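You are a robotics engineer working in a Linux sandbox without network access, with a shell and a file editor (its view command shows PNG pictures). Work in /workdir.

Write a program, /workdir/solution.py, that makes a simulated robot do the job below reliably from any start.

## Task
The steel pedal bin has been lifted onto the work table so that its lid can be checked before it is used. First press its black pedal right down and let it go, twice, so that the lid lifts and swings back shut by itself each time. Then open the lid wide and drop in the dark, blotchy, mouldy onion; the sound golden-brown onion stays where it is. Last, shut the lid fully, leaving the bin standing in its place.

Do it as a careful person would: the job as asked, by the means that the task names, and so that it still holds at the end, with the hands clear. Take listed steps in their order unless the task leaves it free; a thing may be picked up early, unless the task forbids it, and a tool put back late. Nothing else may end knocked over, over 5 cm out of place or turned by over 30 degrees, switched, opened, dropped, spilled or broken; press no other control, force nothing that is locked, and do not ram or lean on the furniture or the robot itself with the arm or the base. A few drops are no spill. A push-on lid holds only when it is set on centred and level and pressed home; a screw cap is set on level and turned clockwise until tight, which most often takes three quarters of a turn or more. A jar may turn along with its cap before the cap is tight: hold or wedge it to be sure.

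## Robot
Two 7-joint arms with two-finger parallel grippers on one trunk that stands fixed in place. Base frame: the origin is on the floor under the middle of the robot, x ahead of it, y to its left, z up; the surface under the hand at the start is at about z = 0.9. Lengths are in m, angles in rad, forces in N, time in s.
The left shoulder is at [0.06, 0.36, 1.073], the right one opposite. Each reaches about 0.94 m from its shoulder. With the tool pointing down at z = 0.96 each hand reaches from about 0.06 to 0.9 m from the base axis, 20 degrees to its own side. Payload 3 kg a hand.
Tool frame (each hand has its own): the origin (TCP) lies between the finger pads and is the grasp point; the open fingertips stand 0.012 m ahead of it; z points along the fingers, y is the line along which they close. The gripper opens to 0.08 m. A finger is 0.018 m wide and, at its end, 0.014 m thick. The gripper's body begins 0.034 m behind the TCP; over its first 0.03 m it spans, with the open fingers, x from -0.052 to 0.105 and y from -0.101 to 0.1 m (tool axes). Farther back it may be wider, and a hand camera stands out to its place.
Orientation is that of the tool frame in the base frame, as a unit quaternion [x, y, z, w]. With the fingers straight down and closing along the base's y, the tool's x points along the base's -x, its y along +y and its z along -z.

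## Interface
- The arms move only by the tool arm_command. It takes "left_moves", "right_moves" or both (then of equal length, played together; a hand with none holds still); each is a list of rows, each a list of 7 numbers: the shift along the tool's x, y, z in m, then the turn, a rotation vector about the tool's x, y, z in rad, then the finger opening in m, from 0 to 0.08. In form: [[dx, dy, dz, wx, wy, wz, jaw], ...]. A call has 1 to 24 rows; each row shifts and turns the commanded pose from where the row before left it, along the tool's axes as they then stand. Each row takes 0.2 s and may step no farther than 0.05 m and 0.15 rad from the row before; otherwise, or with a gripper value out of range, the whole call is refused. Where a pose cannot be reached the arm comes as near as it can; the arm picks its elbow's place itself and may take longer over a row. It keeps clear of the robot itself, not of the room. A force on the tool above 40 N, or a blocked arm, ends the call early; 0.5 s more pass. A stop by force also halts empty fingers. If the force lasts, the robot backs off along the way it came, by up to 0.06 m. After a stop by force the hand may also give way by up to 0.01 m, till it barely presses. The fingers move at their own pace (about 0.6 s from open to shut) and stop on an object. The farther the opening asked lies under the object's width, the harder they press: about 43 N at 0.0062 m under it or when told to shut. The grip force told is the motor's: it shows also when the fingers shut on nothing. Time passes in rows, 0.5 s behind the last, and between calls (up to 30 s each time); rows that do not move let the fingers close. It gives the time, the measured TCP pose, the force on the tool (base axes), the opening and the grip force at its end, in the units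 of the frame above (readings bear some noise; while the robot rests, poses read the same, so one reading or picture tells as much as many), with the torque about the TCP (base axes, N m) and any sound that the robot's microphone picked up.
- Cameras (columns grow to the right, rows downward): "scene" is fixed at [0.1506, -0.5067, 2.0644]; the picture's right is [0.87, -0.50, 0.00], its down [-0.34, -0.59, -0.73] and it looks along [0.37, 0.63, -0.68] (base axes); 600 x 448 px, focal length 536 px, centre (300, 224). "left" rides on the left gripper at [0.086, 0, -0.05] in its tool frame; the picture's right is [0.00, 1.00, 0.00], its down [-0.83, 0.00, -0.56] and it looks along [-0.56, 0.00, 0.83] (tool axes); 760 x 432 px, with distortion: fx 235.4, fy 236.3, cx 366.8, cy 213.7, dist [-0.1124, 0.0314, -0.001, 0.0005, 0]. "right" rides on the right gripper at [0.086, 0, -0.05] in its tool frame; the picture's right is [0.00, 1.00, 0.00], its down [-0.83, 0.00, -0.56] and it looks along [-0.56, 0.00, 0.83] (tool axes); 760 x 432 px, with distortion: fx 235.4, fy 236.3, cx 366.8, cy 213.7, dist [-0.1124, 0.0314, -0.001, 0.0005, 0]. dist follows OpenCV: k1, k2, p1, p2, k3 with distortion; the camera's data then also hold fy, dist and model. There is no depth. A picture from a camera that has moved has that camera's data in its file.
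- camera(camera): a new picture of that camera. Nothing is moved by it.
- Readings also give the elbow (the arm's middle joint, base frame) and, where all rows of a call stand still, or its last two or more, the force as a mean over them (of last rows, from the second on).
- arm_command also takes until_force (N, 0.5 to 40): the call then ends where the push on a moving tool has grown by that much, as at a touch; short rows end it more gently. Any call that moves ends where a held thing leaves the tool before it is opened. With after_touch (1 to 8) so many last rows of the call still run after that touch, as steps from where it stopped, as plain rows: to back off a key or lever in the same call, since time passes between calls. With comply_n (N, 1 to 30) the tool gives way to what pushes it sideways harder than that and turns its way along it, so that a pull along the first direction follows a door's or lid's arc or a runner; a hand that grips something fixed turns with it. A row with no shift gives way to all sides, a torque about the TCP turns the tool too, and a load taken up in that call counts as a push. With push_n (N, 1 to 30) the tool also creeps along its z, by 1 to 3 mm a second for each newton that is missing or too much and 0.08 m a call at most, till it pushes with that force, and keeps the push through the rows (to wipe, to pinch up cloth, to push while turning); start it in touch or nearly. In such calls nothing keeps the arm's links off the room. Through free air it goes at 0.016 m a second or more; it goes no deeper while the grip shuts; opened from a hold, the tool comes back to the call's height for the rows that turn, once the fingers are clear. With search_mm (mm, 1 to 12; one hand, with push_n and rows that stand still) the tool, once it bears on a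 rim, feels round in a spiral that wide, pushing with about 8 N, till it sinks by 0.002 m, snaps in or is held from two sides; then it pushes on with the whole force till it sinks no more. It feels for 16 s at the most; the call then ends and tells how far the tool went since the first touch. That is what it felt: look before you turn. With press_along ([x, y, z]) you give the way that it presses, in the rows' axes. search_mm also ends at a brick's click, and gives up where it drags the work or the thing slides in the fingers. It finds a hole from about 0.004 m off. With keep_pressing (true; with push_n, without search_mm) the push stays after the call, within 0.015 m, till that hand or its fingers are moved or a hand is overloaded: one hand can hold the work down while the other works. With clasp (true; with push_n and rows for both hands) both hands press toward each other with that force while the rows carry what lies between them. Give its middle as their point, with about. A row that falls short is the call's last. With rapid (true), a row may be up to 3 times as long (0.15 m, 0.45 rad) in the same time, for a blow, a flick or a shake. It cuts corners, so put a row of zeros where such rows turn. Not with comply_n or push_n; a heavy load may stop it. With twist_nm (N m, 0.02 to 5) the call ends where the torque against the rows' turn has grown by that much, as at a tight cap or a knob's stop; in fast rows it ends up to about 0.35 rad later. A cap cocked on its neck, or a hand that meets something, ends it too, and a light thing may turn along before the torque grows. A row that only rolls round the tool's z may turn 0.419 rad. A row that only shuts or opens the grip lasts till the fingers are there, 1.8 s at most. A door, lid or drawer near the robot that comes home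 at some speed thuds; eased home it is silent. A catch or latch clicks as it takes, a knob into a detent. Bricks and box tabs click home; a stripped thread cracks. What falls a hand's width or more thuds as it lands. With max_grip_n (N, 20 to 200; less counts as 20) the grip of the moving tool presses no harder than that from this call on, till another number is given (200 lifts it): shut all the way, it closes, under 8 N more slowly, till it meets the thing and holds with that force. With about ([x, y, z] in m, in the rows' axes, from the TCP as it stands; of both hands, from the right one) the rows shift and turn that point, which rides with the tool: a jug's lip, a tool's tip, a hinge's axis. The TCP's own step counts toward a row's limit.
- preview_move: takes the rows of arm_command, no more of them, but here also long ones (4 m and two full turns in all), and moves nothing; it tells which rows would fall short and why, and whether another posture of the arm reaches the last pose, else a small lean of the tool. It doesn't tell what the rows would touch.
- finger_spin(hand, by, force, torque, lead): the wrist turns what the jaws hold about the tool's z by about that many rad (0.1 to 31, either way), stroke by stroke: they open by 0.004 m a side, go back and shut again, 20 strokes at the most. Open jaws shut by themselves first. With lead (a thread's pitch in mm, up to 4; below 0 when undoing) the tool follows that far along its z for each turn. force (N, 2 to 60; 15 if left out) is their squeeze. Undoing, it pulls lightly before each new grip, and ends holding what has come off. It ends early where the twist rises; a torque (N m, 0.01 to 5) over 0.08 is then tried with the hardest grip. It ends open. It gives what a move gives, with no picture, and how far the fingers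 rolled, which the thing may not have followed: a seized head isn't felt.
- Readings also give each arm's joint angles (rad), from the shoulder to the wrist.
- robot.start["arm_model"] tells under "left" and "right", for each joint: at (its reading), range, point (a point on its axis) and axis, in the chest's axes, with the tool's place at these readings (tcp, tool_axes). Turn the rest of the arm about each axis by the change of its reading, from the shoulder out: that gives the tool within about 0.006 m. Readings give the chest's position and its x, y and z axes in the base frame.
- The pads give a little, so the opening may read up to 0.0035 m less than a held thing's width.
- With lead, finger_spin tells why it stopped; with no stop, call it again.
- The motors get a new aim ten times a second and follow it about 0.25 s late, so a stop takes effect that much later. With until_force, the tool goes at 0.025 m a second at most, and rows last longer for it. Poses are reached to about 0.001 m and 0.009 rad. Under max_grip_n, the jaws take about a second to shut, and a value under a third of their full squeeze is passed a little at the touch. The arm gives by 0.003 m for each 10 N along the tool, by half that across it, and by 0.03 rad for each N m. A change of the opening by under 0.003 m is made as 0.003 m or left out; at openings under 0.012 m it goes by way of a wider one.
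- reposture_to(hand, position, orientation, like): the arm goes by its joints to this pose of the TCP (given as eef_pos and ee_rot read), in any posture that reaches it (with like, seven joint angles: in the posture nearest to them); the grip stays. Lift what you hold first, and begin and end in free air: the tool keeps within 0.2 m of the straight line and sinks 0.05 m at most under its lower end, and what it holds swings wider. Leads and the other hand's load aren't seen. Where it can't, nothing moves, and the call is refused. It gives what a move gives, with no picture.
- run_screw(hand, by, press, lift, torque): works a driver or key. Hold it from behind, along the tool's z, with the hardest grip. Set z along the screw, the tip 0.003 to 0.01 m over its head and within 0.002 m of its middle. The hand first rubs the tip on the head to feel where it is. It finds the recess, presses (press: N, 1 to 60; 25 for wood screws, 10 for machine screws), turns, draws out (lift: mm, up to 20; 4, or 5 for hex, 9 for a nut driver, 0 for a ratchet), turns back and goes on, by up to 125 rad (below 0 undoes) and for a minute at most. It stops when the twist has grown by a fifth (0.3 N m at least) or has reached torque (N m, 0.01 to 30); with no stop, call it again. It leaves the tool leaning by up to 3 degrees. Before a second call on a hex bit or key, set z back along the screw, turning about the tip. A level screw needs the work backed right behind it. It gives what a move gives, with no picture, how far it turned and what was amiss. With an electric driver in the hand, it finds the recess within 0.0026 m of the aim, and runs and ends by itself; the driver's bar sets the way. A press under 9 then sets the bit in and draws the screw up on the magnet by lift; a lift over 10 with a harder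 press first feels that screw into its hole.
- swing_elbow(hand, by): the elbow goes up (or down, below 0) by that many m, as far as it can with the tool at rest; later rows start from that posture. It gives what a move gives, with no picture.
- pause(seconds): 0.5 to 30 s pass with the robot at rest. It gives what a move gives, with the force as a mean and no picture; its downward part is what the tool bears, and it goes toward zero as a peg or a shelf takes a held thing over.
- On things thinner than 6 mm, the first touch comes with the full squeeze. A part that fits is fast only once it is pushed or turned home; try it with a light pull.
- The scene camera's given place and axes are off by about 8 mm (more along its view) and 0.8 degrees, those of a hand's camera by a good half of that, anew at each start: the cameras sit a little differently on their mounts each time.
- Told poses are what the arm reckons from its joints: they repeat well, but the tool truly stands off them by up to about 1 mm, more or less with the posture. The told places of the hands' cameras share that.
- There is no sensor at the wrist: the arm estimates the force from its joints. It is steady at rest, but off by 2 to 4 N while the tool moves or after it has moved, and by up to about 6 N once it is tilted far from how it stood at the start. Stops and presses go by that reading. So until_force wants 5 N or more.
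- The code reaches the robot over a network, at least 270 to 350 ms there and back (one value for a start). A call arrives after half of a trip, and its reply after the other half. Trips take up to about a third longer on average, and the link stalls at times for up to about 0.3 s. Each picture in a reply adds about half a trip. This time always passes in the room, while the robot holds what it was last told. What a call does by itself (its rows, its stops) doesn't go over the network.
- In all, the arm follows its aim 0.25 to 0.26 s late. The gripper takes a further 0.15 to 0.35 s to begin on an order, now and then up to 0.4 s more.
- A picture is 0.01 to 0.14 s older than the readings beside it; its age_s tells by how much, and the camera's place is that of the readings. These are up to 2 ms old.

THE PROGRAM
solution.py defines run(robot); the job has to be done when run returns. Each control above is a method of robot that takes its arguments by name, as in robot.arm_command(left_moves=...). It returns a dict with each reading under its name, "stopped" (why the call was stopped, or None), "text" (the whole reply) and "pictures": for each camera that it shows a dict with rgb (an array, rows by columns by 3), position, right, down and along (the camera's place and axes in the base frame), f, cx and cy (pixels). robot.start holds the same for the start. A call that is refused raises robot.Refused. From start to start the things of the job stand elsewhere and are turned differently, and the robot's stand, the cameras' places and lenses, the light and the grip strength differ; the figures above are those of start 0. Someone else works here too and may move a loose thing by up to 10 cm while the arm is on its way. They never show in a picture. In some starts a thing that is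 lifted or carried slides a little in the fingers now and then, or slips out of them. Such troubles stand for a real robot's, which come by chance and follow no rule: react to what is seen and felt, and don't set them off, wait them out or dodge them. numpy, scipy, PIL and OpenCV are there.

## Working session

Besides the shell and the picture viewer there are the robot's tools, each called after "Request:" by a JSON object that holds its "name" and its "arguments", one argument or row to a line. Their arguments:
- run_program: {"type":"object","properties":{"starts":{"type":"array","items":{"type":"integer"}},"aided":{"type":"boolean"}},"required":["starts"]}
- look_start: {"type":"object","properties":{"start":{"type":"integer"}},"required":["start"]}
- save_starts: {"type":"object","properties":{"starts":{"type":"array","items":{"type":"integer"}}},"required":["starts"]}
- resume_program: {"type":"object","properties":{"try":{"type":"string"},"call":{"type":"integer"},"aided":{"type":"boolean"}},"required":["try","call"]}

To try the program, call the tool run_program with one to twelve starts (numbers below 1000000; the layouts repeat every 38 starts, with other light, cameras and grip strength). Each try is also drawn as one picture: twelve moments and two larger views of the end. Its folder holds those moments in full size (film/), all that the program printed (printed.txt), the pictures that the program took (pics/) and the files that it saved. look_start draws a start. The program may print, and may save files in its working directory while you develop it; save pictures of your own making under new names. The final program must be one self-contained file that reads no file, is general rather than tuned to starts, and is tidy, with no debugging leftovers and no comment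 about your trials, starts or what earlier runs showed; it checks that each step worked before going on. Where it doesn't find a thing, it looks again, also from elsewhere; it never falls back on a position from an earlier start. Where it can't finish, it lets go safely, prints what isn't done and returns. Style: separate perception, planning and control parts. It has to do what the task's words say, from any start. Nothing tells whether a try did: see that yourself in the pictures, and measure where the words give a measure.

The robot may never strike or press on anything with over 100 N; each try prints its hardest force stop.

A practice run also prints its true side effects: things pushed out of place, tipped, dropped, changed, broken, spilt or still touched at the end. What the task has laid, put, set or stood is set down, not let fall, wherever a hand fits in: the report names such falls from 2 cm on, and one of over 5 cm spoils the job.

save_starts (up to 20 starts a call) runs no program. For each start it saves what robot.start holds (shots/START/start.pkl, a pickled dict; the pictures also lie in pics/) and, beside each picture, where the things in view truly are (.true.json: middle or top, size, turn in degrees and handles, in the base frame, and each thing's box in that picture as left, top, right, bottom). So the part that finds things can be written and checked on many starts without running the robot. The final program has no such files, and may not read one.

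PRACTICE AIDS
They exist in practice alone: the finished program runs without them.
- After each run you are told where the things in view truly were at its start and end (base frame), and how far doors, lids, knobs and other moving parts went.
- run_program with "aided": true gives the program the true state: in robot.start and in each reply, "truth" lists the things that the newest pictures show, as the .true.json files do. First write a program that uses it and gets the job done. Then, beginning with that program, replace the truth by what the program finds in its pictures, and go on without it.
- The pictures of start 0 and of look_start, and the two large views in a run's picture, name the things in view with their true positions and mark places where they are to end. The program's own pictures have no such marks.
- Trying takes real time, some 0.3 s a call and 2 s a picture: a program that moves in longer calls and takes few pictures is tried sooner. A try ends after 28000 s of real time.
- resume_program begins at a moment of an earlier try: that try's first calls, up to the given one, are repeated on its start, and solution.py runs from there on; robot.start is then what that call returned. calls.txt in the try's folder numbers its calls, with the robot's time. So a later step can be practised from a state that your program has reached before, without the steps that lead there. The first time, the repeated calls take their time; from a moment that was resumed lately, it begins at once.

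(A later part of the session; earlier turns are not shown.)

```bash
cd /workdir; ls; ls runs | tail -30; wc -l dev/p*.py; cat dev/build.sh; cat dev/p0_head.py dev/p1_see.py
```

```text
dev
pics
runs
shots
solution.py
start0
002_start1
003_start1
004_start2
005_start2
006_start1
006_start3
007_start1
008_start1
009_start3
009_start9
010_start38
010_start41
010_start48
010_start50
011_start47
011_start76
011_start79
012_start39
012_start40
012_start42
012_start43
012_start44
012_start46
012_start49
012_start85
  125 dev/p0_head.py
  354 dev/p1_see.py
  161 dev/p2_plan.py
  112 dev/p3_ctrl.py
  260 dev/p4_job.py
 1012 total
cd /workdir/dev; cat p0_head.py p1_see.py p2_plan.py p3_ctrl.py p4_job.py > ../solution.py; [ "$1" = dbg ] && cat dbg.py >> ../solution.py; cd ..; python3 -c "import solution"
"""Pedal bin: work the pedal twice, open the lid, bin the mouldy onion, shut the lid.

Parts: known shapes, perception, planning, control, and the job's steps.
Lengths are in m; angles are in degrees unless a name says otherwise.
"""
import copy
from dataclasses import astuple, dataclass
from typing import NamedTuple

import cv2
import numpy as np
from scipy.ndimage import map_coordinates
from scipy.optimize import least_squares
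from scipy.spatial.transform import Rotation

# --------------------------------------------------------------------------------------
# Known shapes
# --------------------------------------------------------------------------------------

SIDE = {"left": 1.0, "right": -1.0}
OTHER = {"left": "right", "right": "left"}
TABLE_Z = 0.9

# Tool frame: the fingers point along z and close along y; the camera stands out along x.
JAW_OPEN = 0.08
TIP_AHEAD = 0.012
FINGER_HALF_WIDTH = 0.009
PAD_NEAR, PAD_FAR, PAD_HEEL, PAD_THICKNESS = 0.0067, -0.0114, -0.0032, 0.0107
PALM_BEHIND = 0.034
CAMERA_OUT = 0.105
WRIST = np.array([0.088, 0.0, -0.207])
WRIST_REACH = 0.66

# Bin frame: the origin is under the bin's middle, x runs from the pedal to the hinge, z is up.
BIN_RADIUS, WALL_RADIUS = 0.123, 0.121
FOOT_HEIGHT, BAND_HEIGHT, RIM_HEIGHT = 0.025, 0.3375, 0.347
HINGE = np.array([0.125, 0.0, 0.349])
PEDAL_FRONT, PEDAL_BACK, PEDAL_HALF_WIDTH = -0.173, -0.127, 0.046
PEDAL_TOP, PEDAL_THICKNESS, PEDAL_TRAVEL = 0.044, 0.010, 0.030

# Lid frame: u runs from the hinge to the tab, v to the bin's left, w out of the lid's top.
LID_RADIUS, LID_UNDERSIDE = 0.125, -0.004
TAB_ROOT, TAB_END = 0.251, 0.275
LID_STAYS_UP, LID_WIDE = 78.0, 94.0

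ONION_RADIUS, ONION_MIDDLE = 0.036, 0.030


def sin(degrees):
    return np.sin(np.radians(degrees))


def cos(degrees):
    return np.cos(np.radians(degrees))


def turn(axis, degrees):
    return Rotation.from_euler(axis, degrees, degrees=True).as_matrix()


def length(vectors):
    return np.linalg.norm(vectors, axis=-1)


def unit(vectors):
    return vectors / length(vectors)[..., None]


def stack(x, y, z):
    return np.stack(np.broadcast_arrays(x, y, z), axis=-1).astype(float)


def circle(radius, angles, z):
    return stack(radius * cos(angles), radius * sin(angles), z)


def heading(start, end):
    way = np.subtract(end, start)
    return np.degrees(np.arctan2(way[..., 1], way[..., 0]))


class Pose(NamedTuple):
    position: np.ndarray
    axes: np.ndarray

    def point(self, local):
        return np.asarray(local, float) @ self.axes.T + self.position

    def local(self, points):
        return (np.asarray(points, float) - self.position) @ self.axes

    def shifted(self, shift):
        return Pose(self.position + shift, self.axes)

    def raised(self, height):
        return self.shifted([0.0, 0.0, height])

    def backed(self, distance):
        return self.shifted(-distance * self.axes[:, 2])


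@dataclass(frozen=True)
class Bin:
    x: float
    y: float
    z: float
    yaw: float

    @property
    def middle(self):
        return np.array([self.x, self.y, self.z])

    @property
    def frame(self):
        return Pose(self.middle, turn("z", self.yaw))

    def lid(self, angle):
        """The lid's frame (u, v, w) when it stands open by this angle."""
        axes = self.frame.axes @ turn("y", angle) @ np.diag([-1.0, 1.0, 1.0])
        return Pose(self.frame.point(HINGE), axes)

    def off_axis(self, points):
        return length((points - self.middle)[..., :2])


# --------------------------------------------------------------------------------------
# Perception
# --------------------------------------------------------------------------------------

# How far fitted values may stray from their first guess for the price of one pixel.
MOUNT_LEEWAY = np.array([0.006] * 3 + [0.005] * 3)
BIN_LEEWAY = np.array([0.05, 0.05, 0.0005, 20.0])
LID_LEEWAY = np.array([10.0])
BALL_LEEWAY = np.array([0.02, 0.02, 0.0002])


class View:
    """A hand camera's picture, in which points of the room can be looked up.

    The mount is how the camera sits off its given place: a shift in the tool's axes and a
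    rotation vector in its own.
    """

    def __init__(self, hand, picture, tool, gap, mount):
        self.hand, self.tool, self.gap = hand, tool, gap
        self.given = Pose(np.asarray(picture["position"], float),
                          np.column_stack([picture[key] for key in ("right", "down", "along")]))
        self.focal = np.array([picture["f"], picture.get("fy", picture["f"])])
        self.centre = np.array([picture["cx"], picture["cy"]])
        self.distortion = picture.get("dist", np.zeros(5))
        self.mount, self.camera = mount, self.camera_with(mount)
        self.rgb = cv2.GaussianBlur(np.asarray(picture["rgb"], np.float32), (0, 0), 0.6)
        self.shade = self.rgb.mean(axis=2)
        hidden = self.hand_mask()
        self.room_shade = np.where(hidden, np.nan, self.shade)
        self.room_blue = np.where(hidden, np.nan, self.rgb[:, :, 2])

    def camera_with(self, mount):
        return Pose(self.given.position + self.tool.axes @ mount[:3],
                    self.given.axes @ Rotation.from_rotvec(mount[3:]).as_matrix())

    def mounted(self, mount):
        view = copy.copy(self)
        view.mount, view.camera = mount, self.camera_with(mount)
        return view

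    def project(self, points):
        """Pixels (column, row) of points; not a number where they are far out of view."""
        local = self.camera.local(points)
        depth = np.where(local[..., 2] > 0.4 * length(local[..., :2]), local[..., 2], np.nan)
        x, y = local[..., 0] / depth, local[..., 1] / depth
        k1, k2, p1, p2, k3 = self.distortion
        r2 = x * x + y * y
        scale = 1 + r2 * (k1 + r2 * (k2 + r2 * k3))
        bent = np.stack([x * scale + 2 * p1 * x * y + p2 * (r2 + 2 * x * x),
                         y * scale + 2 * p2 * x * y + p1 * (r2 + 2 * y * y)], axis=-1)
        return bent * self.focal + self.centre

    def hand_mask(self):
        """The pixels that the hand's own fingers and palm hide."""
        mask = np.zeros(self.shade.shape, np.uint8)
        sections = [(0.009, -0.003, 0.016, 0.014), (0.010, -0.003, 0.024, -0.006),
                    (0.016, 0.0, 0.034, -PALM_BEHIND)]
        for side in SIDE.values():
            corners = [[x, side * (self.gap / 2 + y), z] for half, inner, outer, z in sections
                       for x in (-half, half) for y in (inner, outer)]
            pixels = self.project(self.tool.point(corners)).astype(np.int32)
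            cv2.fillConvexPoly(mask, cv2.convexHull(pixels), 1)
        mask[int(self.project(self.tool.point([0.025, 0, -PALM_BEHIND]))[1]):] = 1
        return mask > 0

    def read(self, image, points):
        return sample(image, self.project(points))


class Sight(NamedTuple):
    """Edges of a dark part that should show in one of a view's images.

    Each edge is three points: one on it, one next to that along it, and one in the dark.
    """
    view: View
    image: np.ndarray
    edges: np.ndarray


def sample(image, pixels):
    """Values of an image at pixels; not a number outside of it."""
    where = np.nan_to_num(np.moveaxis(pixels[..., ::-1], -1, 0), nan=-9.0)
    return map_coordinates(image, where, order=1, cval=np.nan)


def contrast(light, dark):
    """How much brighter one value is than another, limited; nothing where either is unseen."""
    return np.nan_to_num(np.clip(np.log((light + 8) / (dark + 8)), -0.3, 0.5))


def make_edges(points, along, inward):
    return np.stack([points, points + 0.001 * along, points + 0.001 * np.asarray(inward)], axis=-2)


def straight_edges(start, end, inward, count):
    return make_edges(np.linspace(start, end, count), unit(np.subtract(end, start)), inward)


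def ring_edges(radius, angles, z, dark_above):
    return make_edges(circle(radius, angles, z), circle(1, angles + 90, 0),
                      [0, 0, 1 if dark_above else -1])


def outline_likeness(sight, margin, shifts=0.0):
    """How much lighter it is just outside of a sight's (shifted) edges than just inside."""
    points, inward = sight.edges[:, 0] + shifts, unit(sight.edges[:, 2] - sight.edges[:, 0])
    light, dark = [sight.view.read(sight.image, points + way * inward) for way in (-margin, margin)]
    return contrast(light, dark).mean(axis=-1)


def match_edges(sight, reach):
    """For each edge: the pixel of the clearest dark-to-light step near it, its normal, and
    the step's contrast (not a number where the edge is out of view)."""
    pixels = sight.view.project(sight.edges)
    normals = unit(pixels[:, 1] - pixels[:, 0])[:, ::-1] * [1, -1]
    normals *= -np.sign(np.sum(normals * (pixels[:, 2] - pixels[:, 0]), axis=1))[:, None]
    offsets = np.arange(-reach - 1, reach + 1.01, 0.125)
    profile = sample(sight.image, pixels[:, :1] + offsets[:, None] * normals[:, None])
    dark, light, offsets = profile[:, :-16], profile[:, 16:], offsets[8:-8]
    best = np.argmax(np.nan_to_num(light - dark) * (1 - 0.2 * (offsets / reach) ** 2), axis=1)
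    each = np.arange(len(pixels))
    height = contrast(light[each, best], dark[each, best])
    height[np.isnan(profile).any(axis=1)] = np.nan
    return pixels[:, 0] + offsets[best, None] * normals, normals, height


def edge_misses(sight, match):
    """By how many pixels each edge misses its step; not a number where it has none."""
    steps, normals, height = match
    misses = np.sum((sight.view.project(sight.edges[:, 0]) - steps) * normals, axis=1)
    return np.where(height > 0.1, misses, np.nan)


def agreement(sight, tolerance=1.5):
    """How many of a sight's edges lie on a step of the picture, and how many are in view."""
    match = match_edges(sight, 2 * tolerance)
    return np.sum(np.abs(edge_misses(sight, match)) < tolerance), np.sum(~np.isnan(match[2]))


def fit_edges(sights_of, guess, leeway, reaches):
    """Adjust values till the sights that follow from them lie on the pictures' steps."""
    def residuals(trial, matches, reach):
        misses = np.nan_to_num(np.concatenate(list(map(edge_misses, sights_of(trial), matches))))
        return np.append(misses / np.hypot(1, 3 * misses / reach) ** 0.7, (trial - guess) / leeway)

    values = guess = np.asarray(guess, float)
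    for reach in reaches:
        matches = [match_edges(sight, reach) for sight in sights_of(values)]
        values = least_squares(residuals, values, args=(matches, reach), x_scale=leeway,
                               xtol=1e-5, ftol=1e-4).x
    return values


def pad_sight(view):
    """The outline of the black finger pads, which tells how the camera sits on the hand."""
    inner, outer, back = view.gap / 2 + np.array([0.003, 0.008, PAD_THICKNESS])
    root = back - 0.0008
    one = np.vstack([
        straight_edges([PAD_NEAR, inner, TIP_AHEAD], [PAD_NEAR, outer, TIP_AHEAD], [0, 0, -1], 6),
        straight_edges([PAD_NEAR, back, -0.002], [PAD_NEAR, back, 0.010], [0, -1, 0], 8),
        straight_edges([0.004, root, PAD_HEEL], [-0.008, root, PAD_HEEL], [0, -1, 0], 6),
        straight_edges([PAD_FAR, inner, PAD_HEEL], [PAD_FAR, outer, PAD_HEEL], [1, 0, 0], 6)])
    return Sight(view, view.shade, view.tool.point(np.vstack([one, one * [1, -1, 1]])))


def find_mount(view):
    """The camera's mount as far as the finger pads tell it, or None."""
    steps = np.linspace(-0.018, 0.018, 31)
    shifts = stack(*np.meshgrid(steps, steps, steps)).reshape(-1, 3)
    sight = pad_sight(view.mounted(np.zeros(6)))
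    likeness = outline_likeness(sight, 0.0015, -(shifts @ view.tool.axes.T)[:, None])
    mount = fit_edges(lambda trial: [pad_sight(view.mounted(trial))],
                      [*shifts[np.argmax(likeness)], 0, 0, 0], MOUNT_LEEWAY, (4, 2))
    agreed, _ = agreement(pad_sight(view.mounted(mount)))
    return mount if agreed > 0.7 * len(sight.edges) else None


def table_grid(step, z):
    """Places over the part of the table that the arms can reach."""
    x, y = np.meshgrid(np.arange(0.15, 1.0, step), np.arange(-0.9, 0.9, step))
    return stack(x, y, z).reshape(-1, 3)


def facing_angles(view, middles, count):
    """Angles round bins standing at these middles, on the side that faces the camera."""
    distance = np.maximum(length((view.camera.position - middles)[..., :2]), BIN_RADIUS)
    spread = 0.9 * np.degrees(np.arccos(BIN_RADIUS / distance))
    return (heading(middles, view.camera.position)[..., None]
            + spread[..., None] * np.linspace(-1, 1, count))


def rings_sight(view, bin_):
    """The edges of the bin's black foot ring and rim band that face the camera."""
    angles = facing_angles(view, bin_.middle, 30)
    edges = np.vstack([ring_edges(BIN_RADIUS, angles, 0, True),
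                       ring_edges(WALL_RADIUS, angles, FOOT_HEIGHT, False),
                       ring_edges(BIN_RADIUS, angles, BAND_HEIGHT, True)])
    return Sight(view, view.room_shade, edges + bin_.middle)


def pedal_sight(view, bin_):
    """The black pedal's outline against the table."""
    camera = bin_.frame.local(view.given.position)
    x, z = PEDAL_FRONT, PEDAL_TOP - PEDAL_THICKNESS * (camera[0] < PEDAL_FRONT)
    edges = [straight_edges([x, -0.035, z], [x, 0.035, z], [1, 0, 0], 12)]
    for side in SIDE.values():
        y = side * PEDAL_HALF_WIDTH
        z = PEDAL_TOP - PEDAL_THICKNESS * (side * camera[1] > PEDAL_HALF_WIDTH)
        edges.append(straight_edges([x + 0.009, y, z], [x + 0.034, y, z], [0, -side, 0], 8))
    return Sight(view, view.room_shade, bin_.frame.point(np.vstack(edges)))


def bin_likeness(view, middles):
    """How well a black foot ring and a black rim band show round each of these middles."""
    angles = facing_angles(view, middles, 11)

    def shade(radius, z):
        return view.read(view.room_shade, middles[:, None] + circle(radius, angles, z))

    foot = contrast(np.minimum(shade(WALL_RADIUS, FOOT_HEIGHT + 0.02), shade(BIN_RADIUS + 0.012, 0)),
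                    shade(BIN_RADIUS, FOOT_HEIGHT / 2))
    band = contrast(shade(WALL_RADIUS, BAND_HEIGHT - 0.012), shade(BIN_RADIUS, BAND_HEIGHT + 0.004))
    return foot.mean(axis=1) + band.mean(axis=1)


def rings_agree(view, bin_):
    agreed, in_view = agreement(rings_sight(view, bin_))
    return agreed >= max(25, 0.5 * in_view)


def bin_stands_at(view, bin_):
    """Whether the bin's rings show within a few millimetres of this place."""
    def moved(place):
        return Bin(*place, bin_.z, bin_.yaw)

    place = fit_edges(lambda trial: [rings_sight(view, moved(trial))], bin_.middle[:2],
                      BIN_LEEWAY[:2], (8, 5, 3))
    return length(place - bin_.middle[:2]) < 0.008 and rings_agree(view, moved(place))


def find_bin(views):
    """The bin and the cameras' mounts, fitted together to one view of each hand; or None."""
    def sights_of(trial):
        mounted = map(View.mounted, views, trial[4:].reshape(-1, 6))
        return [sight for view in mounted for sight in (
            rings_sight(view, Bin(*trial[:4])), pedal_sight(view, Bin(*trial[:4])), pad_sight(view))]

    middles = table_grid(0.006, TABLE_Z)
    middle = middles[np.argmax(sum(bin_likeness(view, middles) for view in views))]
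    guess = max([Bin(*middle, yaw) for yaw in range(-100, 101, 2)], key=lambda bin_: sum(
        outline_likeness(pedal_sight(view, bin_), 0.009) for view in views))
    values = fit_edges(sights_of, np.concatenate([astuple(guess)] + [view.mount for view in views]),
                       np.concatenate([BIN_LEEWAY] + [MOUNT_LEEWAY] * len(views)), (6, 4, 3))
    bin_, mounted = Bin(*values[:4]), list(map(View.mounted, views, values[4:].reshape(-1, 6)))
    if not any(rings_agree(view, bin_) and agreement(pedal_sight(view, bin_))[0] >= 20
               for view in mounted):
        return None
    return bin_, {view.hand: view.mount for view in mounted}


def mouth_is_open(view, bin_):
    """Whether the black inside shows where the shut lid would be."""
    angles = facing_angles(view, bin_.middle, 11)
    mouth = np.vstack([circle(radius, angles, RIM_HEIGHT) for radius in (0.0, 0.03, 0.06)])
    wall = circle(WALL_RADIUS, angles, BAND_HEIGHT - 0.04)
    light, dark = [view.read(view.room_shade, points + bin_.middle) for points in (wall, mouth)]
    return np.mean(dark < 0.42 * np.median(np.nan_to_num(light))) > 0.5


def skirt_sight(view, bin_, angle):
    """The lower edge of the lid's steel skirt, over the black rim band."""
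    angles = 180 + bin_.yaw - facing_angles(view, bin_.middle, 40)
    edges = ring_edges(LID_RADIUS, angles, 0, False) + [HINGE[0], 0, 0]
    return Sight(view, view.room_shade, bin_.lid(angle).point(edges))


def lid_is_shut(view, bin_):
    [angle] = fit_edges(lambda trial: [skirt_sight(view, bin_, *trial)], [0.0], LID_LEEWAY, (5, 3))
    agreed, in_view = agreement(skirt_sight(view, bin_, angle))
    return abs(angle) < 1.5 and agreed >= max(10, 0.3 * in_view) and not mouth_is_open(view, bin_)


def raised_lid_angle(view, bin_):
    """How far the lid stands open, judged by its black tab; None unless it is seen raised."""
    u = (TAB_ROOT + TAB_END) / 2
    inside = [[u, v, 0] for v in (-0.02, -0.02, -0.02, 0, 0, 0.02, 0.02, 0.02)]
    outside = [[u, -0.055, 0], [u, -0.02, -0.025], [TAB_END + 0.012, -0.02, 0],
               [TAB_END + 0.012, 0, 0], [TAB_ROOT - 0.02, 0, 0],
               [TAB_END + 0.012, 0.02, 0], [u, 0.02, 0.03], [u, 0.055, 0]]
    angles = np.arange(30, LID_WIDE + 4, 0.5)
    light, dark = [view.read(view.room_shade, [bin_.lid(angle).point(points) for angle in angles])
                   for points in (outside, inside)]
    likeness = contrast(light, dark).mean(axis=1)
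    best = np.argmax(likeness)
    if likeness[best] < 0.25 or not mouth_is_open(view, bin_):
        return None
    peak = (np.abs(angles - angles[best]) < 4) & (likeness > 0.8 * likeness[best])
    return min(angles[peak].mean(), LID_WIDE)


def ball_circle(view, middles, scale, angles):
    """Points round onions at these middles, at a share of the outline that the camera sees."""
    rays = middles - view.camera.position
    across = unit(np.cross(rays, view.camera.axes[:, 1]))[..., None, :]
    upward = unit(np.cross(rays[..., None, :], across))
    radius = scale * ONION_RADIUS / np.sqrt(np.maximum(1 - (ONION_RADIUS / length(rays)) ** 2, 0.1))
    spokes = cos(angles)[:, None] * across + sin(angles)[:, None] * upward
    return middles[..., None, :] + radius[..., None, None] * spokes


def ball_sight(view, middle):
    """An onion's outline; sound or mouldy, it is dark in the picture's blue."""
    angles = np.arange(0, 360, 9.0)
    points = [ball_circle(view, middle, 1, angles), ball_circle(view, middle, 1, angles + 2),
              ball_circle(view, middle, 0.97, angles)]
    return Sight(view, view.room_blue, np.stack(points, axis=1))


def find_balls(view, bin_):
    """The middles of the round things of an onion's size on the table, the clearest first."""
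    middles = table_grid(0.005, bin_.z + ONION_MIDDLE)
    middles = middles[bin_.off_axis(middles) > BIN_RADIUS + 0.02]
    light, dark = [view.read(view.room_blue, ball_circle(view, middles, scale, np.arange(0, 360, 30.0)))
                   for scale in (1.2, 0.8)]
    likeness = contrast(light, dark).mean(axis=1)
    balls = []
    while likeness.max() > 0.3:
        guess = middles[np.argmax(likeness)]
        ray = unit(guess - view.camera.position)
        likeness[length(np.cross(middles - guess, ray)) < 1.8 * ONION_RADIUS] = 0
        balls.append(fit_edges(lambda trial: [ball_sight(view, trial)], guess, BALL_LEEWAY, (6, 4)))
    return balls


def looks_mouldy(view, middle):
    """Whether a ball's skin is mostly dark, and blotched with brown and green."""
    def colours(scales):
        points = np.vstack([ball_circle(view, middle, scale, np.arange(0, 360, 12.0)) for scale in scales])
        found = np.stack([view.read(view.rgb[:, :, colour], points) for colour in range(3)], axis=-1)
        return found[~np.isnan(found[:, 0])] + 8

    skin, ground = colours(np.sqrt(np.linspace(0.04, 0.7, 10))), colours([1.2, 1.6])
    red, green, _ = (skin / np.percentile(ground, 60, axis=0)).T
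    return np.mean(np.maximum(red, green) < 0.65) > 0.33 and 0.1 < np.std(np.log(red / green)) < 0.3


def find_onion(views, bin_):
    """The middle of the mouldy onion, from the nearest view that shows it; or None."""
    seen = [(length(ball - view.camera.position), ball) for view in views
            for ball in [ball for ball in find_balls(view, bin_) if looks_mouldy(view, ball)][:1]]
    return min(seen, key=lambda found: found[0])[1] if seen else None
```

```bash
cd /workdir; cat dev/p2_plan.py dev/p3_ctrl.py
```

```text
# --------------------------------------------------------------------------------------
# Planning
# --------------------------------------------------------------------------------------

# Places to look over the table from: x, y to the hand's side, z, tilt, and turn inward.
SURVEYS = [(0.28, 0.26, 1.42, 20, 20), (0.33, 0.36, 1.48, 5, 5), (0.36, 0.22, 1.46, 30, -10)]


def tool_axes(tilt, yaw):
    """Fingers tilted forward from straight down, facing along yaw, the camera behind them."""
    return turn("z", yaw) @ turn("y", -tilt) @ np.diag([-1.0, 1.0, -1.0])


def pose_with(tool_point, at, axes):
    """The pose that puts a point of the tool at a place."""
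    return Pose(at - axes @ tool_point, axes)


def shoulder(hand):
    return np.array([0.06, 0.36 * SIDE[hand], 1.073])


def wrist_stretch(hand, pose):
    return length(pose.point(WRIST) - shoulder(hand))


def nearer_hand(bin_):
    return "left" if bin_.y > 0.02 else "right"


def survey_pose(hand, attempt):
    """High and drawn back, looking over the table; each attempt looks from elsewhere."""
    x, y, z, tilt, inward = SURVEYS[attempt % len(SURVEYS)]
    return Pose(np.array([x, y * SIDE[hand], z]), tool_axes(tilt, -inward * SIDE[hand]))


def watch_pose(hand, bin_):
    """Out of the other hand's way, with the whole bin and its raised lid in view."""
    at = np.array([bin_.x - 0.25, bin_.y + 0.38 * SIDE[hand], bin_.z + 0.54])
    return Pose(at, tool_axes(35, heading(at, bin_.middle)))


def front_pose(bin_):
    """Before the bin, with both the tab and the pedal in view."""
    return Pose(bin_.frame.point([-0.24, 0, 0.44]), tool_axes(15, bin_.yaw))


def pedal_pose(bin_, height):
    """Shut fingertips at a height over the pedal, leaning so that the wrist clears the bin."""
    at = bin_.frame.point([PEDAL_FRONT + 0.013, 0, PEDAL_TOP + height])
    return pose_with([FINGER_HALF_WIDTH, 0, TIP_AHEAD], at, tool_axes(20, bin_.yaw))


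def lift_pose(hand, bin_, angle, u, aside, w, dip):
    """The shut fingertips' upper edge at a point of the lid, pointing down by dip."""
    at = bin_.lid(angle).point([u, aside * SIDE[hand], w])
    return pose_with([-FINGER_HALF_WIDTH, 0, TIP_AHEAD], at, tool_axes(90 - dip, bin_.yaw))


def under_tab_path(hand, bin_):
    return [lift_pose(hand, bin_, 0, u, 0, -0.018, 30) for u in (TAB_END + 0.035, TAB_ROOT + 0.008)]


def lid_opening_path(hand, bin_):
    """Up by the tab; once the lid is steep, down its underside to stay within reach."""
    tab = TAB_ROOT + 0.009
    by_tab = [(angle, tab, 0, 0, dip) for angle, dip in
              [(0, 30), (10, 30), (20, 25), (30, 20), (40, 15), (50, 8), (60, 0)]]
    by_underside = [(angle, u, aside, LID_UNDERSIDE, 0) for angle, u, aside in
                    [(64, 0.25, 0), (68, 0.23, 0), (74, 0.21, 0.015), (82, 0.2, 0.03),
                     (LID_WIDE - 2, 0.2, 0.03)]]
    return [lift_pose(hand, bin_, *key) for key in by_tab + by_underside]


def beside_lid_pose(hand, bin_):
    """Over the rim on the hand's side, clear of the open lid."""
    at = bin_.frame.point([-0.08, 0.16 * SIDE[hand], 0.54])
    return Pose(at, tool_axes(60, bin_.yaw - 25 * SIDE[hand]))


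def straddle_pose(hand, bin_, angle, u, aside, slant, w=LID_UNDERSIDE, dip=0.0):
    """Open jaws, slanted in from the hand's side, the inner fingertip at a point of the lid."""
    at = bin_.lid(angle).point([u, aside * SIDE[hand], w])
    fingertip = [-FINGER_HALF_WIDTH, -SIDE[hand] * JAW_OPEN / 2, TIP_AHEAD]
    return pose_with(fingertip, at, tool_axes(90 - dip, bin_.yaw - slant * SIDE[hand]))


def hook_pose(hand, bin_, angle):
    """Astride the side of the upright lid, touching it with neither finger."""
    return straddle_pose(hand, bin_, angle, 0.134, 0.070, 55, LID_UNDERSIDE - 0.022)


def lid_pulling_path(hand, bin_):
    """The outer finger draws the lid past its balance, and it sinks onto the inner one."""
    return [straddle_pose(hand, bin_, angle, 0.136 / sin(angle), 0.070, 55) for angle in (70, 48)]


def lid_lowering_path(hand, bin_):
    """The inner finger slides out to the tab and bears the lid down to the rim.

    The hand dips before it straightens, so that the wrist doesn't flip over.
    """
    tab = TAB_ROOT + 0.010
    by_underside = [(46, 0.200, 0.068, 38, LID_UNDERSIDE, 10), (44, 0.222, 0.042, 20, LID_UNDERSIDE, 17),
                    (42, 0.240, 0.020, 8, LID_UNDERSIDE, 20)]
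    by_tab = [(angle, tab, 0.012, 0, 0, dip) for angle, dip in [(38, 22), (30, 22), (20, 25), (10, 28)]]
    home = [(0, tab, 0.012, 0, w, 28) for w in (0.010, -0.018)]
    return [straddle_pose(hand, bin_, *key) for key in by_underside + by_tab + home]


def hand_outline():
    """Points (tool frame) round the open fingers, the gripper, its camera and the wrist."""
    boxes = [((-0.01, 0.01), (-0.056, 0.056), (-PALM_BEHIND, TIP_AHEAD)),
             ((-0.032, 0.032), (-0.102, 0.102), (-0.1, -PALM_BEHIND)),
             ((-0.052, CAMERA_OUT), (-0.03, 0.03), (-0.1, -PALM_BEHIND)),
             ((-0.05, 0.05), (-0.05, 0.05), (-0.29, -0.1))]
    grids = [np.meshgrid(*[np.linspace(low, high, 5) for low, high in box]) for box in boxes]
    return np.vstack([stack(*grid).reshape(-1, 3) for grid in grids])


def grasp_pose(hand, onion, bin_, attempt):
    """Round the onion's widest part, leaning so that the stem passes the palm.

    The hand leans to where it has room and reach; each attempt prefers another way.
    """
    outline = hand_outline()
    ahead = heading(shoulder(hand), onion)
    preferred = SIDE[hand] * (70, 25, 90, 45)[attempt % 4]
    pedal = np.array([[PEDAL_FRONT, -PEDAL_HALF_WIDTH, 0], [PEDAL_BACK, PEDAL_HALF_WIDTH, PEDAL_TOP]])

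    def pose_for(swing):
        return Pose(onion, tool_axes(-38, ahead + swing)).backed(0.005)

    def cost(swing):
        pose = pose_for(swing)
        points = np.vstack([pose.point(outline), pose.backed(0.09).point(outline)])
        local = bin_.frame.local(points)
        room = min(bin_.off_axis(points).min() - BIN_RADIUS, length(local - local.clip(*pedal)).min())
        overreach = wrist_stretch(hand, pose.backed(0.09)) - WRIST_REACH
        return 50 * max(0.0, 0.04 - room) + 50 * max(0.0, overreach) + abs(swing - preferred) / 200

    return pose_for(min(range(-90, 91, 5), key=cost))


def carry_path(hand, grasp, bin_):
    """Clear of the bin's wall, up beside it, over the rim and down into its mouth.

    The hand ends as low and upright as the arm's reach allows.
    """
    yaw = heading(shoulder(hand), bin_.middle)
    for tilt in range(10, 66, 5):
        camera_dip = CAMERA_OUT * sin(tilt) - PALM_BEHIND * cos(tilt)
        over = Pose(bin_.frame.point([-0.02, 0, RIM_HEIGHT + max(0.075, 0.035 + camera_dip)]),
                    tool_axes(tilt, yaw))
        if wrist_stretch(hand, over) < WRIST_REACH:
            break
    outward = circle(max(0.0, 0.28 - bin_.off_axis(grasp.position)), heading(bin_.middle, grasp.position), 0)
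    beside = over.shifted(bin_.frame.axes @ [-0.11, 0.25 * SIDE[hand], 0])
    return [grasp.shifted(outward).raised(0.09), beside, over, over.raised(min(camera_dip - 0.05, -0.01))]


# --------------------------------------------------------------------------------------
# Control
# --------------------------------------------------------------------------------------

class Trouble(Exception):
    """A move or a check went otherwise than planned."""


class Arms:
    """Moves the hands along paths of poses and keeps the newest readings."""

    MAX_ROWS = 24
    MAX_TURN_RAD = 0.12
    OUT_OF_REACH = "out of reach"

    def __init__(self, robot):
        self.robot = robot
        self.reading = robot.start
        self.jaw = {hand: JAW_OPEN for hand in SIDE}

    def pose(self, hand):
        return Pose(np.array(self.reading[f"{hand}_eef_pos"], float),
                    Rotation.from_quat(self.reading[f"{hand}_ee_rot"]).as_matrix())

    def gap(self, hand):
        return self.reading[f"{hand}_finger_gap"]

    def is_at(self, hand, goal, within=0.015):
        pose = self.pose(hand)
        off_turn = Rotation.from_matrix(pose.axes.T @ goal.axes).magnitude()
        return length(pose.position - goal.position) < within and off_turn < 0.08

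    def rows(self, hand, path, step):
        """Rows along a path, each with the pose that it leads to."""
        position, axes = self.pose(hand)
        rows = []
        for goal in path:
            shift = goal.position - position
            spin = Rotation.from_matrix(axes.T @ goal.axes).as_rotvec()
            count = max(1, int(np.ceil(max(length(shift) / step, length(spin) / self.MAX_TURN_RAD))))
            for _ in range(count):
                row = [*(axes.T @ shift / count), *(spin / count), self.jaw[hand]]
                position = position + shift / count
                axes = axes @ Rotation.from_rotvec(spin / count).as_matrix()
                rows.append(([float(value) for value in row], Pose(position, axes)))
        return rows

    def play(self, paths, step=0.04, **options):
        """Move each hand along its path, together; give why they stopped short, or None."""
        rows = {hand: self.rows(hand, path, step) for hand, path in paths.items()}
        count = max(map(len, rows.values()))
        for hand, own in rows.items():
            own += [([0.0] * 6 + [self.jaw[hand]], own[-1][1])] * (count - len(own))
        for first in range(0, count, self.MAX_ROWS):
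            part = {hand: own[first:first + self.MAX_ROWS] for hand, own in rows.items()}
            moves = {f"{hand}_moves": [row for row, _ in own] for hand, own in part.items()}
            self.reading = self.robot.arm_command(**moves, **options)
            if self.reading["stopped"]:
                return self.reading["stopped"]
            if not all(self.is_at(hand, own[-1][1]) for hand, own in part.items()):
                return self.OUT_OF_REACH
        return None

    def move(self, hand, path, step=0.04, **options):
        why = self.play({hand: path}, step, **options)
        if why:
            raise Trouble(f"the {hand} hand stopped short: {why}")

    def set_jaw(self, hand, opening, **options):
        self.jaw[hand] = opening
        self.play({hand: [self.pose(hand)]}, **options)

    def reposture(self, hand, pose):
        """Go to a pose in free air by the joints, into a posture like that at the start."""
        try:
            self.reading = self.robot.reposture_to(
                hand=hand, position=pose.position.tolist(),
                orientation=Rotation.from_matrix(pose.axes).as_quat().tolist(),
                like=self.robot.start[f"{hand}_joint angles"])
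        except self.robot.Refused:
            self.play({hand: [pose]})

    def place(self, poses):
        """Bring open hands through free air to these poses."""
        self.jaw.update({hand: JAW_OPEN for hand in poses})
        if self.play({hand: [pose] for hand, pose in poses.items()}):
            for hand, pose in poses.items():
                if not self.is_at(hand, pose):
                    self.reposture(hand, pose)

    def wait(self, seconds):
        self.reading = self.robot.pause(seconds=seconds)


class Cameras:
    """Takes the hands' pictures and keeps what is known of each camera's mount."""

    def __init__(self, arms):
        self.arms = arms
        self.mounts = {}

    def view(self, hand):
        picture = self.arms.robot.camera(camera=hand)["pictures"][hand]
        taken = (hand, picture, self.arms.pose(hand), self.arms.gap(hand))
        if self.mounts.get(hand) is None:
            self.mounts[hand] = find_mount(View(*taken, np.zeros(6)))
        return View(*taken, np.zeros(6) if self.mounts[hand] is None else self.mounts[hand])

    def views(self):
        return [self.view(hand) for hand in SIDE]
```

```bash
cd /workdir; cat dev/p4_job.py; cat dev/dbg.py
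```

```text
# --------------------------------------------------------------------------------------
# The job
# --------------------------------------------------------------------------------------

class Job:
    """The steps in their order: one hand works while the other's camera checks on it."""

    ATTEMPTS = 5

    def __init__(self, robot):
        self.arms = Arms(robot)
        self.cameras = Cameras(self.arms)
        self.bin = None
        self.presses = 0
        self.onion_fell_at_mouth = False

    def run(self):
        steps = [("find the bin", self.survey),
                 ("press the pedal twice", self.work_pedal),
                 ("open the lid", self.open_lid),
                 ("drop in the mouldy onion", self.bin_onion),
                 ("shut the lid", self.shut_lid)]
        for done, (name, step) in enumerate(steps):
            if not self.carry_out(name, step):
                print("Not done:", "; ".join(name for name, _ in steps[done:]))
                return
        print("Done: the pedal was pressed twice, the mouldy onion is in the bin, the lid is shut.")

    def carry_out(self, name, step):
        for attempt in range(self.ATTEMPTS):
            try:
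                step(attempt)
                return True
            except (Trouble, self.arms.robot.Refused) as trouble:
                print(f"Trouble trying to {name}: {trouble}")
                for hand in SIDE:
                    self.withdraw(hand)
        return False

    # Looking and standing clear

    def withdraw(self, hand):
        """Back a hand out along its fingers, if it is near anything, and park it open."""
        if self.bin is None:
            return
        pose = self.arms.pose(hand)
        if pose.position[2] < self.bin.z + RIM_HEIGHT or self.bin.off_axis(pose.position) < 0.22:
            self.arms.play({hand: [pose.backed(0.08)]}, 0.015)
        self.park(hand)

    def park(self, hand):
        pose = watch_pose(hand, self.bin)
        self.arms.place({hand: pose})
        self.arms.reposture(hand, pose)

    def look_for_bin(self):
        """Update the bin's place from both hands' pictures; give the views if it showed."""
        views = self.cameras.views()
        found = find_bin(views)
        if found is None:
            return None
        self.bin, self.cameras.mounts = found
        return [view.mounted(self.cameras.mounts[view.hand]) for view in views]

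    def survey(self, attempt):
        self.arms.place({hand: survey_pose(hand, attempt) for hand in SIDE})
        views = self.look_for_bin()
        if views is None:
            raise Trouble("the bin doesn't show")
        return views

    def face_bin(self, attempt):
        """Measure the bin from close by; give the working hand and the other hand's view."""
        if attempt > 0:
            self.survey(attempt - 1)
        hand, expected = nearer_hand(self.bin), front_pose(self.bin)
        self.arms.place({hand: expected, OTHER[hand]: watch_pose(OTHER[hand], self.bin)})
        views = self.look_for_bin()
        if views is None or length(front_pose(self.bin).position - expected.position) > 0.04:
            raise Trouble("the bin isn't where it was")
        return hand, next(view for view in views if view.hand != hand)

    def check_bin(self, hand):
        """Before a hand touches the bin, see with the other that it still stands in its place."""
        if not bin_stands_at(self.cameras.view(OTHER[hand]), self.bin):
            raise Trouble("the bin isn't where it was")

    def sees(self, hand, test):
        """Whether a test holds in a hand's view, giving the lid some time to settle."""
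        for _ in range(3):
            if test(self.cameras.view(hand), self.bin):
                return True
            self.arms.wait(1.0)
        return False

    # The pedal

    def work_pedal(self, attempt):
        hand, view = self.face_bin(attempt)
        if mouth_is_open(view, self.bin):
            self.shut_lid(0)
            hand, _ = self.face_bin(0)
        above = pedal_pose(self.bin, 0.14).shifted(-0.06 * self.bin.frame.axes[:, 0])
        self.arms.jaw[hand] = 0.0
        self.arms.move(hand, [above, pedal_pose(self.bin, 0.02)])
        self.check_bin(hand)
        while self.presses < 2:
            self.press_pedal(hand)
            lifted = self.sees(OTHER[hand], mouth_is_open)
            self.arms.move(hand, [pedal_pose(self.bin, 0.02)], 0.006)
            if not lifted:
                raise Trouble("the lid didn't lift")
            if not self.sees(OTHER[hand], lid_is_shut):
                raise Trouble("the lid didn't swing shut")
            self.presses += 1
        self.arms.move(hand, [above, front_pose(self.bin)])

    def press_pedal(self, hand):
        """Most of the way at once, then slowly till the pedal's stop is felt."""
        nearly, beyond = [pedal_pose(self.bin, height - PEDAL_TRAVEL) for height in (0.004, -0.011)]
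        self.arms.play({hand: [nearly]}, 0.004, until_force=35)
        for _ in range(3):
            why = self.arms.play({hand: [beyond]}, 0.001, until_force=12)
            over_bottom = self.arms.pose(hand).position[2] - pedal_pose(self.bin, -PEDAL_TRAVEL).position[2]
            if why and abs(over_bottom) < 0.004:
                return
            if over_bottom < 0:
                break
        raise Trouble("the pedal wasn't felt to go right down")

    # The lid

    def open_lid(self, attempt):
        hand, _ = self.face_bin(attempt)
        before, under = under_tab_path(hand, self.bin)
        self.arms.jaw[hand] = 0.0
        self.arms.move(hand, [before])
        self.check_bin(hand)
        self.arms.move(hand, [under], 0.012)
        why = self.arms.play({hand: lid_opening_path(hand, self.bin)}, 0.014)
        if why not in (None, Arms.OUT_OF_REACH):
            raise Trouble(f"the {hand} hand stopped short: {why}")
        self.arms.move(hand, [self.arms.pose(hand).backed(0.06), beside_lid_pose(hand, self.bin)])
        self.park(hand)
        if not self.sees(OTHER[hand], lambda *seen: (raised_lid_angle(*seen) or 0) >= LID_STAYS_UP):
            raise Trouble("the lid doesn't stand wide open")

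    def shut_lid(self, attempt):
        hand, view = self.face_bin(attempt)
        if mouth_is_open(view, self.bin):
            self.lower_lid(hand, raised_lid_angle(view, self.bin))
        self.park(hand)
        if not all(self.sees(either, lid_is_shut) for either in SIDE):
            raise Trouble("the lid isn't seen to be shut")

    def lower_lid(self, hand, angle):
        if angle is None:
            raise Trouble("the lid's tab doesn't show")
        hook = hook_pose(hand, self.bin, angle)
        self.arms.move(hand, [beside_lid_pose(hand, self.bin), hook.backed(0.09)])
        self.check_bin(hand)
        self.arms.move(hand, [hook], 0.012)
        self.arms.move(hand, lid_pulling_path(hand, self.bin), 0.010)
        *lowering, home = lid_lowering_path(hand, self.bin)
        self.arms.move(hand, lowering, 0.012)
        self.arms.move(hand, [home], 0.004)
        self.arms.move(hand, [home.shifted(-0.05 * self.bin.frame.axes[:, 0]), front_pose(self.bin)])

    # The onion

    def bin_onion(self, attempt):
        onion = self.search_onion()
        if onion is None and self.onion_fell_at_mouth:
            return
        if onion is None:
            raise Trouble("the mouldy onion doesn't show")
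        self.onion_fell_at_mouth = False
        hand = "left" if onion[1] > self.bin.y else "right"
        self.arms.place({OTHER[hand]: watch_pose(OTHER[hand], self.bin)})
        if not self.sees(OTHER[hand], mouth_is_open):
            self.open_lid(0)
        self.carry_onion(hand, self.grasp_onion(hand, onion, attempt))
        if find_onion(self.survey(0), self.bin) is not None:
            raise Trouble("the mouldy onion is still on the table")

    def search_onion(self):
        """The mouldy onion's middle, looked for from one place after another; or None."""
        for attempt in range(len(SURVEYS)):
            onion = find_onion(self.survey(attempt), self.bin)
            if onion is not None:
                return onion
        self.arms.place({hand: watch_pose(hand, self.bin) for hand in SIDE})
        return find_onion(self.cameras.views(), self.bin)

    def sight_onion(self, hand):
        onion = find_onion([self.cameras.view(hand)], self.bin)
        if onion is None:
            raise Trouble("the mouldy onion went out of sight")
        return onion

    def grasp_onion(self, hand, onion, attempt):
        """Come down on the onion, looking again at each stage, and grip it."""
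        grasp = grasp_pose(hand, onion, self.bin, attempt)
        hover = grasp.backed(0.09)
        self.arms.move(hand, [hover.raised(0.27), hover.raised(0.1)])
        for _ in range(4):
            onion = self.sight_onion(hand)
            grasp = grasp_pose(hand, onion, self.bin, attempt)
            self.arms.move(hand, [grasp.backed(0.09)])
            if length(self.sight_onion(hand) - onion) > 0.015:
                continue
            self.arms.move(hand, [grasp.backed(0.06)], 0.015)
            shift = self.sight_onion(hand) - onion
            if length(shift) < 0.012:
                grasp = grasp.shifted(shift * [1, 1, 0])
                break
            self.arms.move(hand, [grasp.backed(0.09).raised(0.05)])
        else:
            raise Trouble("the mouldy onion doesn't stay in one place")
        self.arms.play({hand: [grasp.backed(0.05), grasp]}, 0.005, until_force=8)
        if not self.arms.is_at(hand, grasp, within=0.012):
            raise Trouble("the fingers didn't get round the onion")
        self.arms.set_jaw(hand, 0.0, max_grip_n=30)
        if not self.holds_onion(hand):
            self.arms.set_jaw(hand, JAW_OPEN)
            raise Trouble("the fingers missed the onion")
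        return grasp

    def holds_onion(self, hand):
        return self.arms.gap(hand) > 1.4 * ONION_RADIUS

    def carry_onion(self, hand, grasp):
        """Carry the onion into the bin's mouth and let it go; on trouble it is put back."""
        path = carry_path(hand, grasp, self.bin)
        try:
            self.arms.move(hand, [grasp.raised(0.03)], 0.015)
            self.check_bin(hand)
            self.arms.move(hand, path)
            if not self.holds_onion(hand):
                raise Trouble("the onion slipped out")
        except Trouble:
            if self.holds_onion(hand):
                self.put_back(hand, grasp, path)
            else:
                self.onion_fell_at_mouth = self.bin.off_axis(self.arms.pose(hand).position) < 0.16
            raise
        self.arms.set_jaw(hand, JAW_OPEN)
        self.onion_fell_at_mouth = True
        self.arms.move(hand, [path[-2], watch_pose(hand, self.bin)])

    def put_back(self, hand, grasp, path):
        here = self.arms.pose(hand).position
        nearest = int(np.argmin([length(pose.position - here) for pose in path]))
        self.arms.play({hand: path[nearest::-1] + [grasp.raised(0.02)]})
        self.arms.play({hand: [grasp]}, 0.005, until_force=8)
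        self.arms.set_jaw(hand, JAW_OPEN)


def run(robot):
    Job(robot).run()


import pickle as _pk
np.set_printoptions(precision=4, suppress=True, linewidth=200)
_LOG=[]; _LINES=[]
def _p(*a): _LINES.append(' '.join(map(str,a)))
def _wrap(name,fmt=lambda r:r):
    f=globals()[name]
    def g(*a,**k):
        r=f(*a,**k); _p('   ',name,fmt(r)); return r
    globals()[name]=g
for _n in ['lid_is_shut','raised_lid_angle','find_onion','bin_stands_at']: _wrap(_n)
_wrap('find_bin',lambda r:r and np.round(astuple(r[0]),4))
_play=Arms.play
def _play2(self,paths,step=0.04,**o):
    import sys
    fr=sys._getframe(1)
    while fr.f_code.co_name in('move','place','set_jaw'): fr=fr.f_back
    r=_play(self,paths,step,**o); R=self.reading
    for h,p in paths.items():
        _p(f"{R['time']:.0f}",fr.f_code.co_name,h[0],'err',(1000*(self.pose(h).position-p[-1].position)).round(1),'F',R[h+'_contact_force'],'gap',self.gap(h),np.round(R[h+'_joint angles'],1),R.get('heard') or '',r or '')
    return r
Arms.play=_play2
_view=Cameras.view
def _view2(self,hand):
    import sys
    v=_view(self,hand); fr=sys._getframe(1)
    while fr.f_code.co_name in('views','<listcomp>','look_for_bin','sees','<genexpr>'): fr=fr.f_back
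    _LOG.append(dict(tag=fr.f_code.co_name,hand=hand,tool=tuple(v.tool),gap=v.gap,mount=v.mount,pic=_last['pic'],time=self.arms.reading['time']))
    return v
Cameras.view=_view2
_last={}
def run(robot):
    cam=robot.camera
    class R:
        def __getattr__(s,n): return getattr(robot,n)
        def camera(s,camera):
            o=cam(camera=camera); _last['pic']=o['pictures'][camera]; return o
    try: Job(R()).run()
    finally:
        open('dbg.txt','w').write('\n'.join(_LINES)+'\n'); _pk.dump(_LOG,open('views.pkl','wb'))
```

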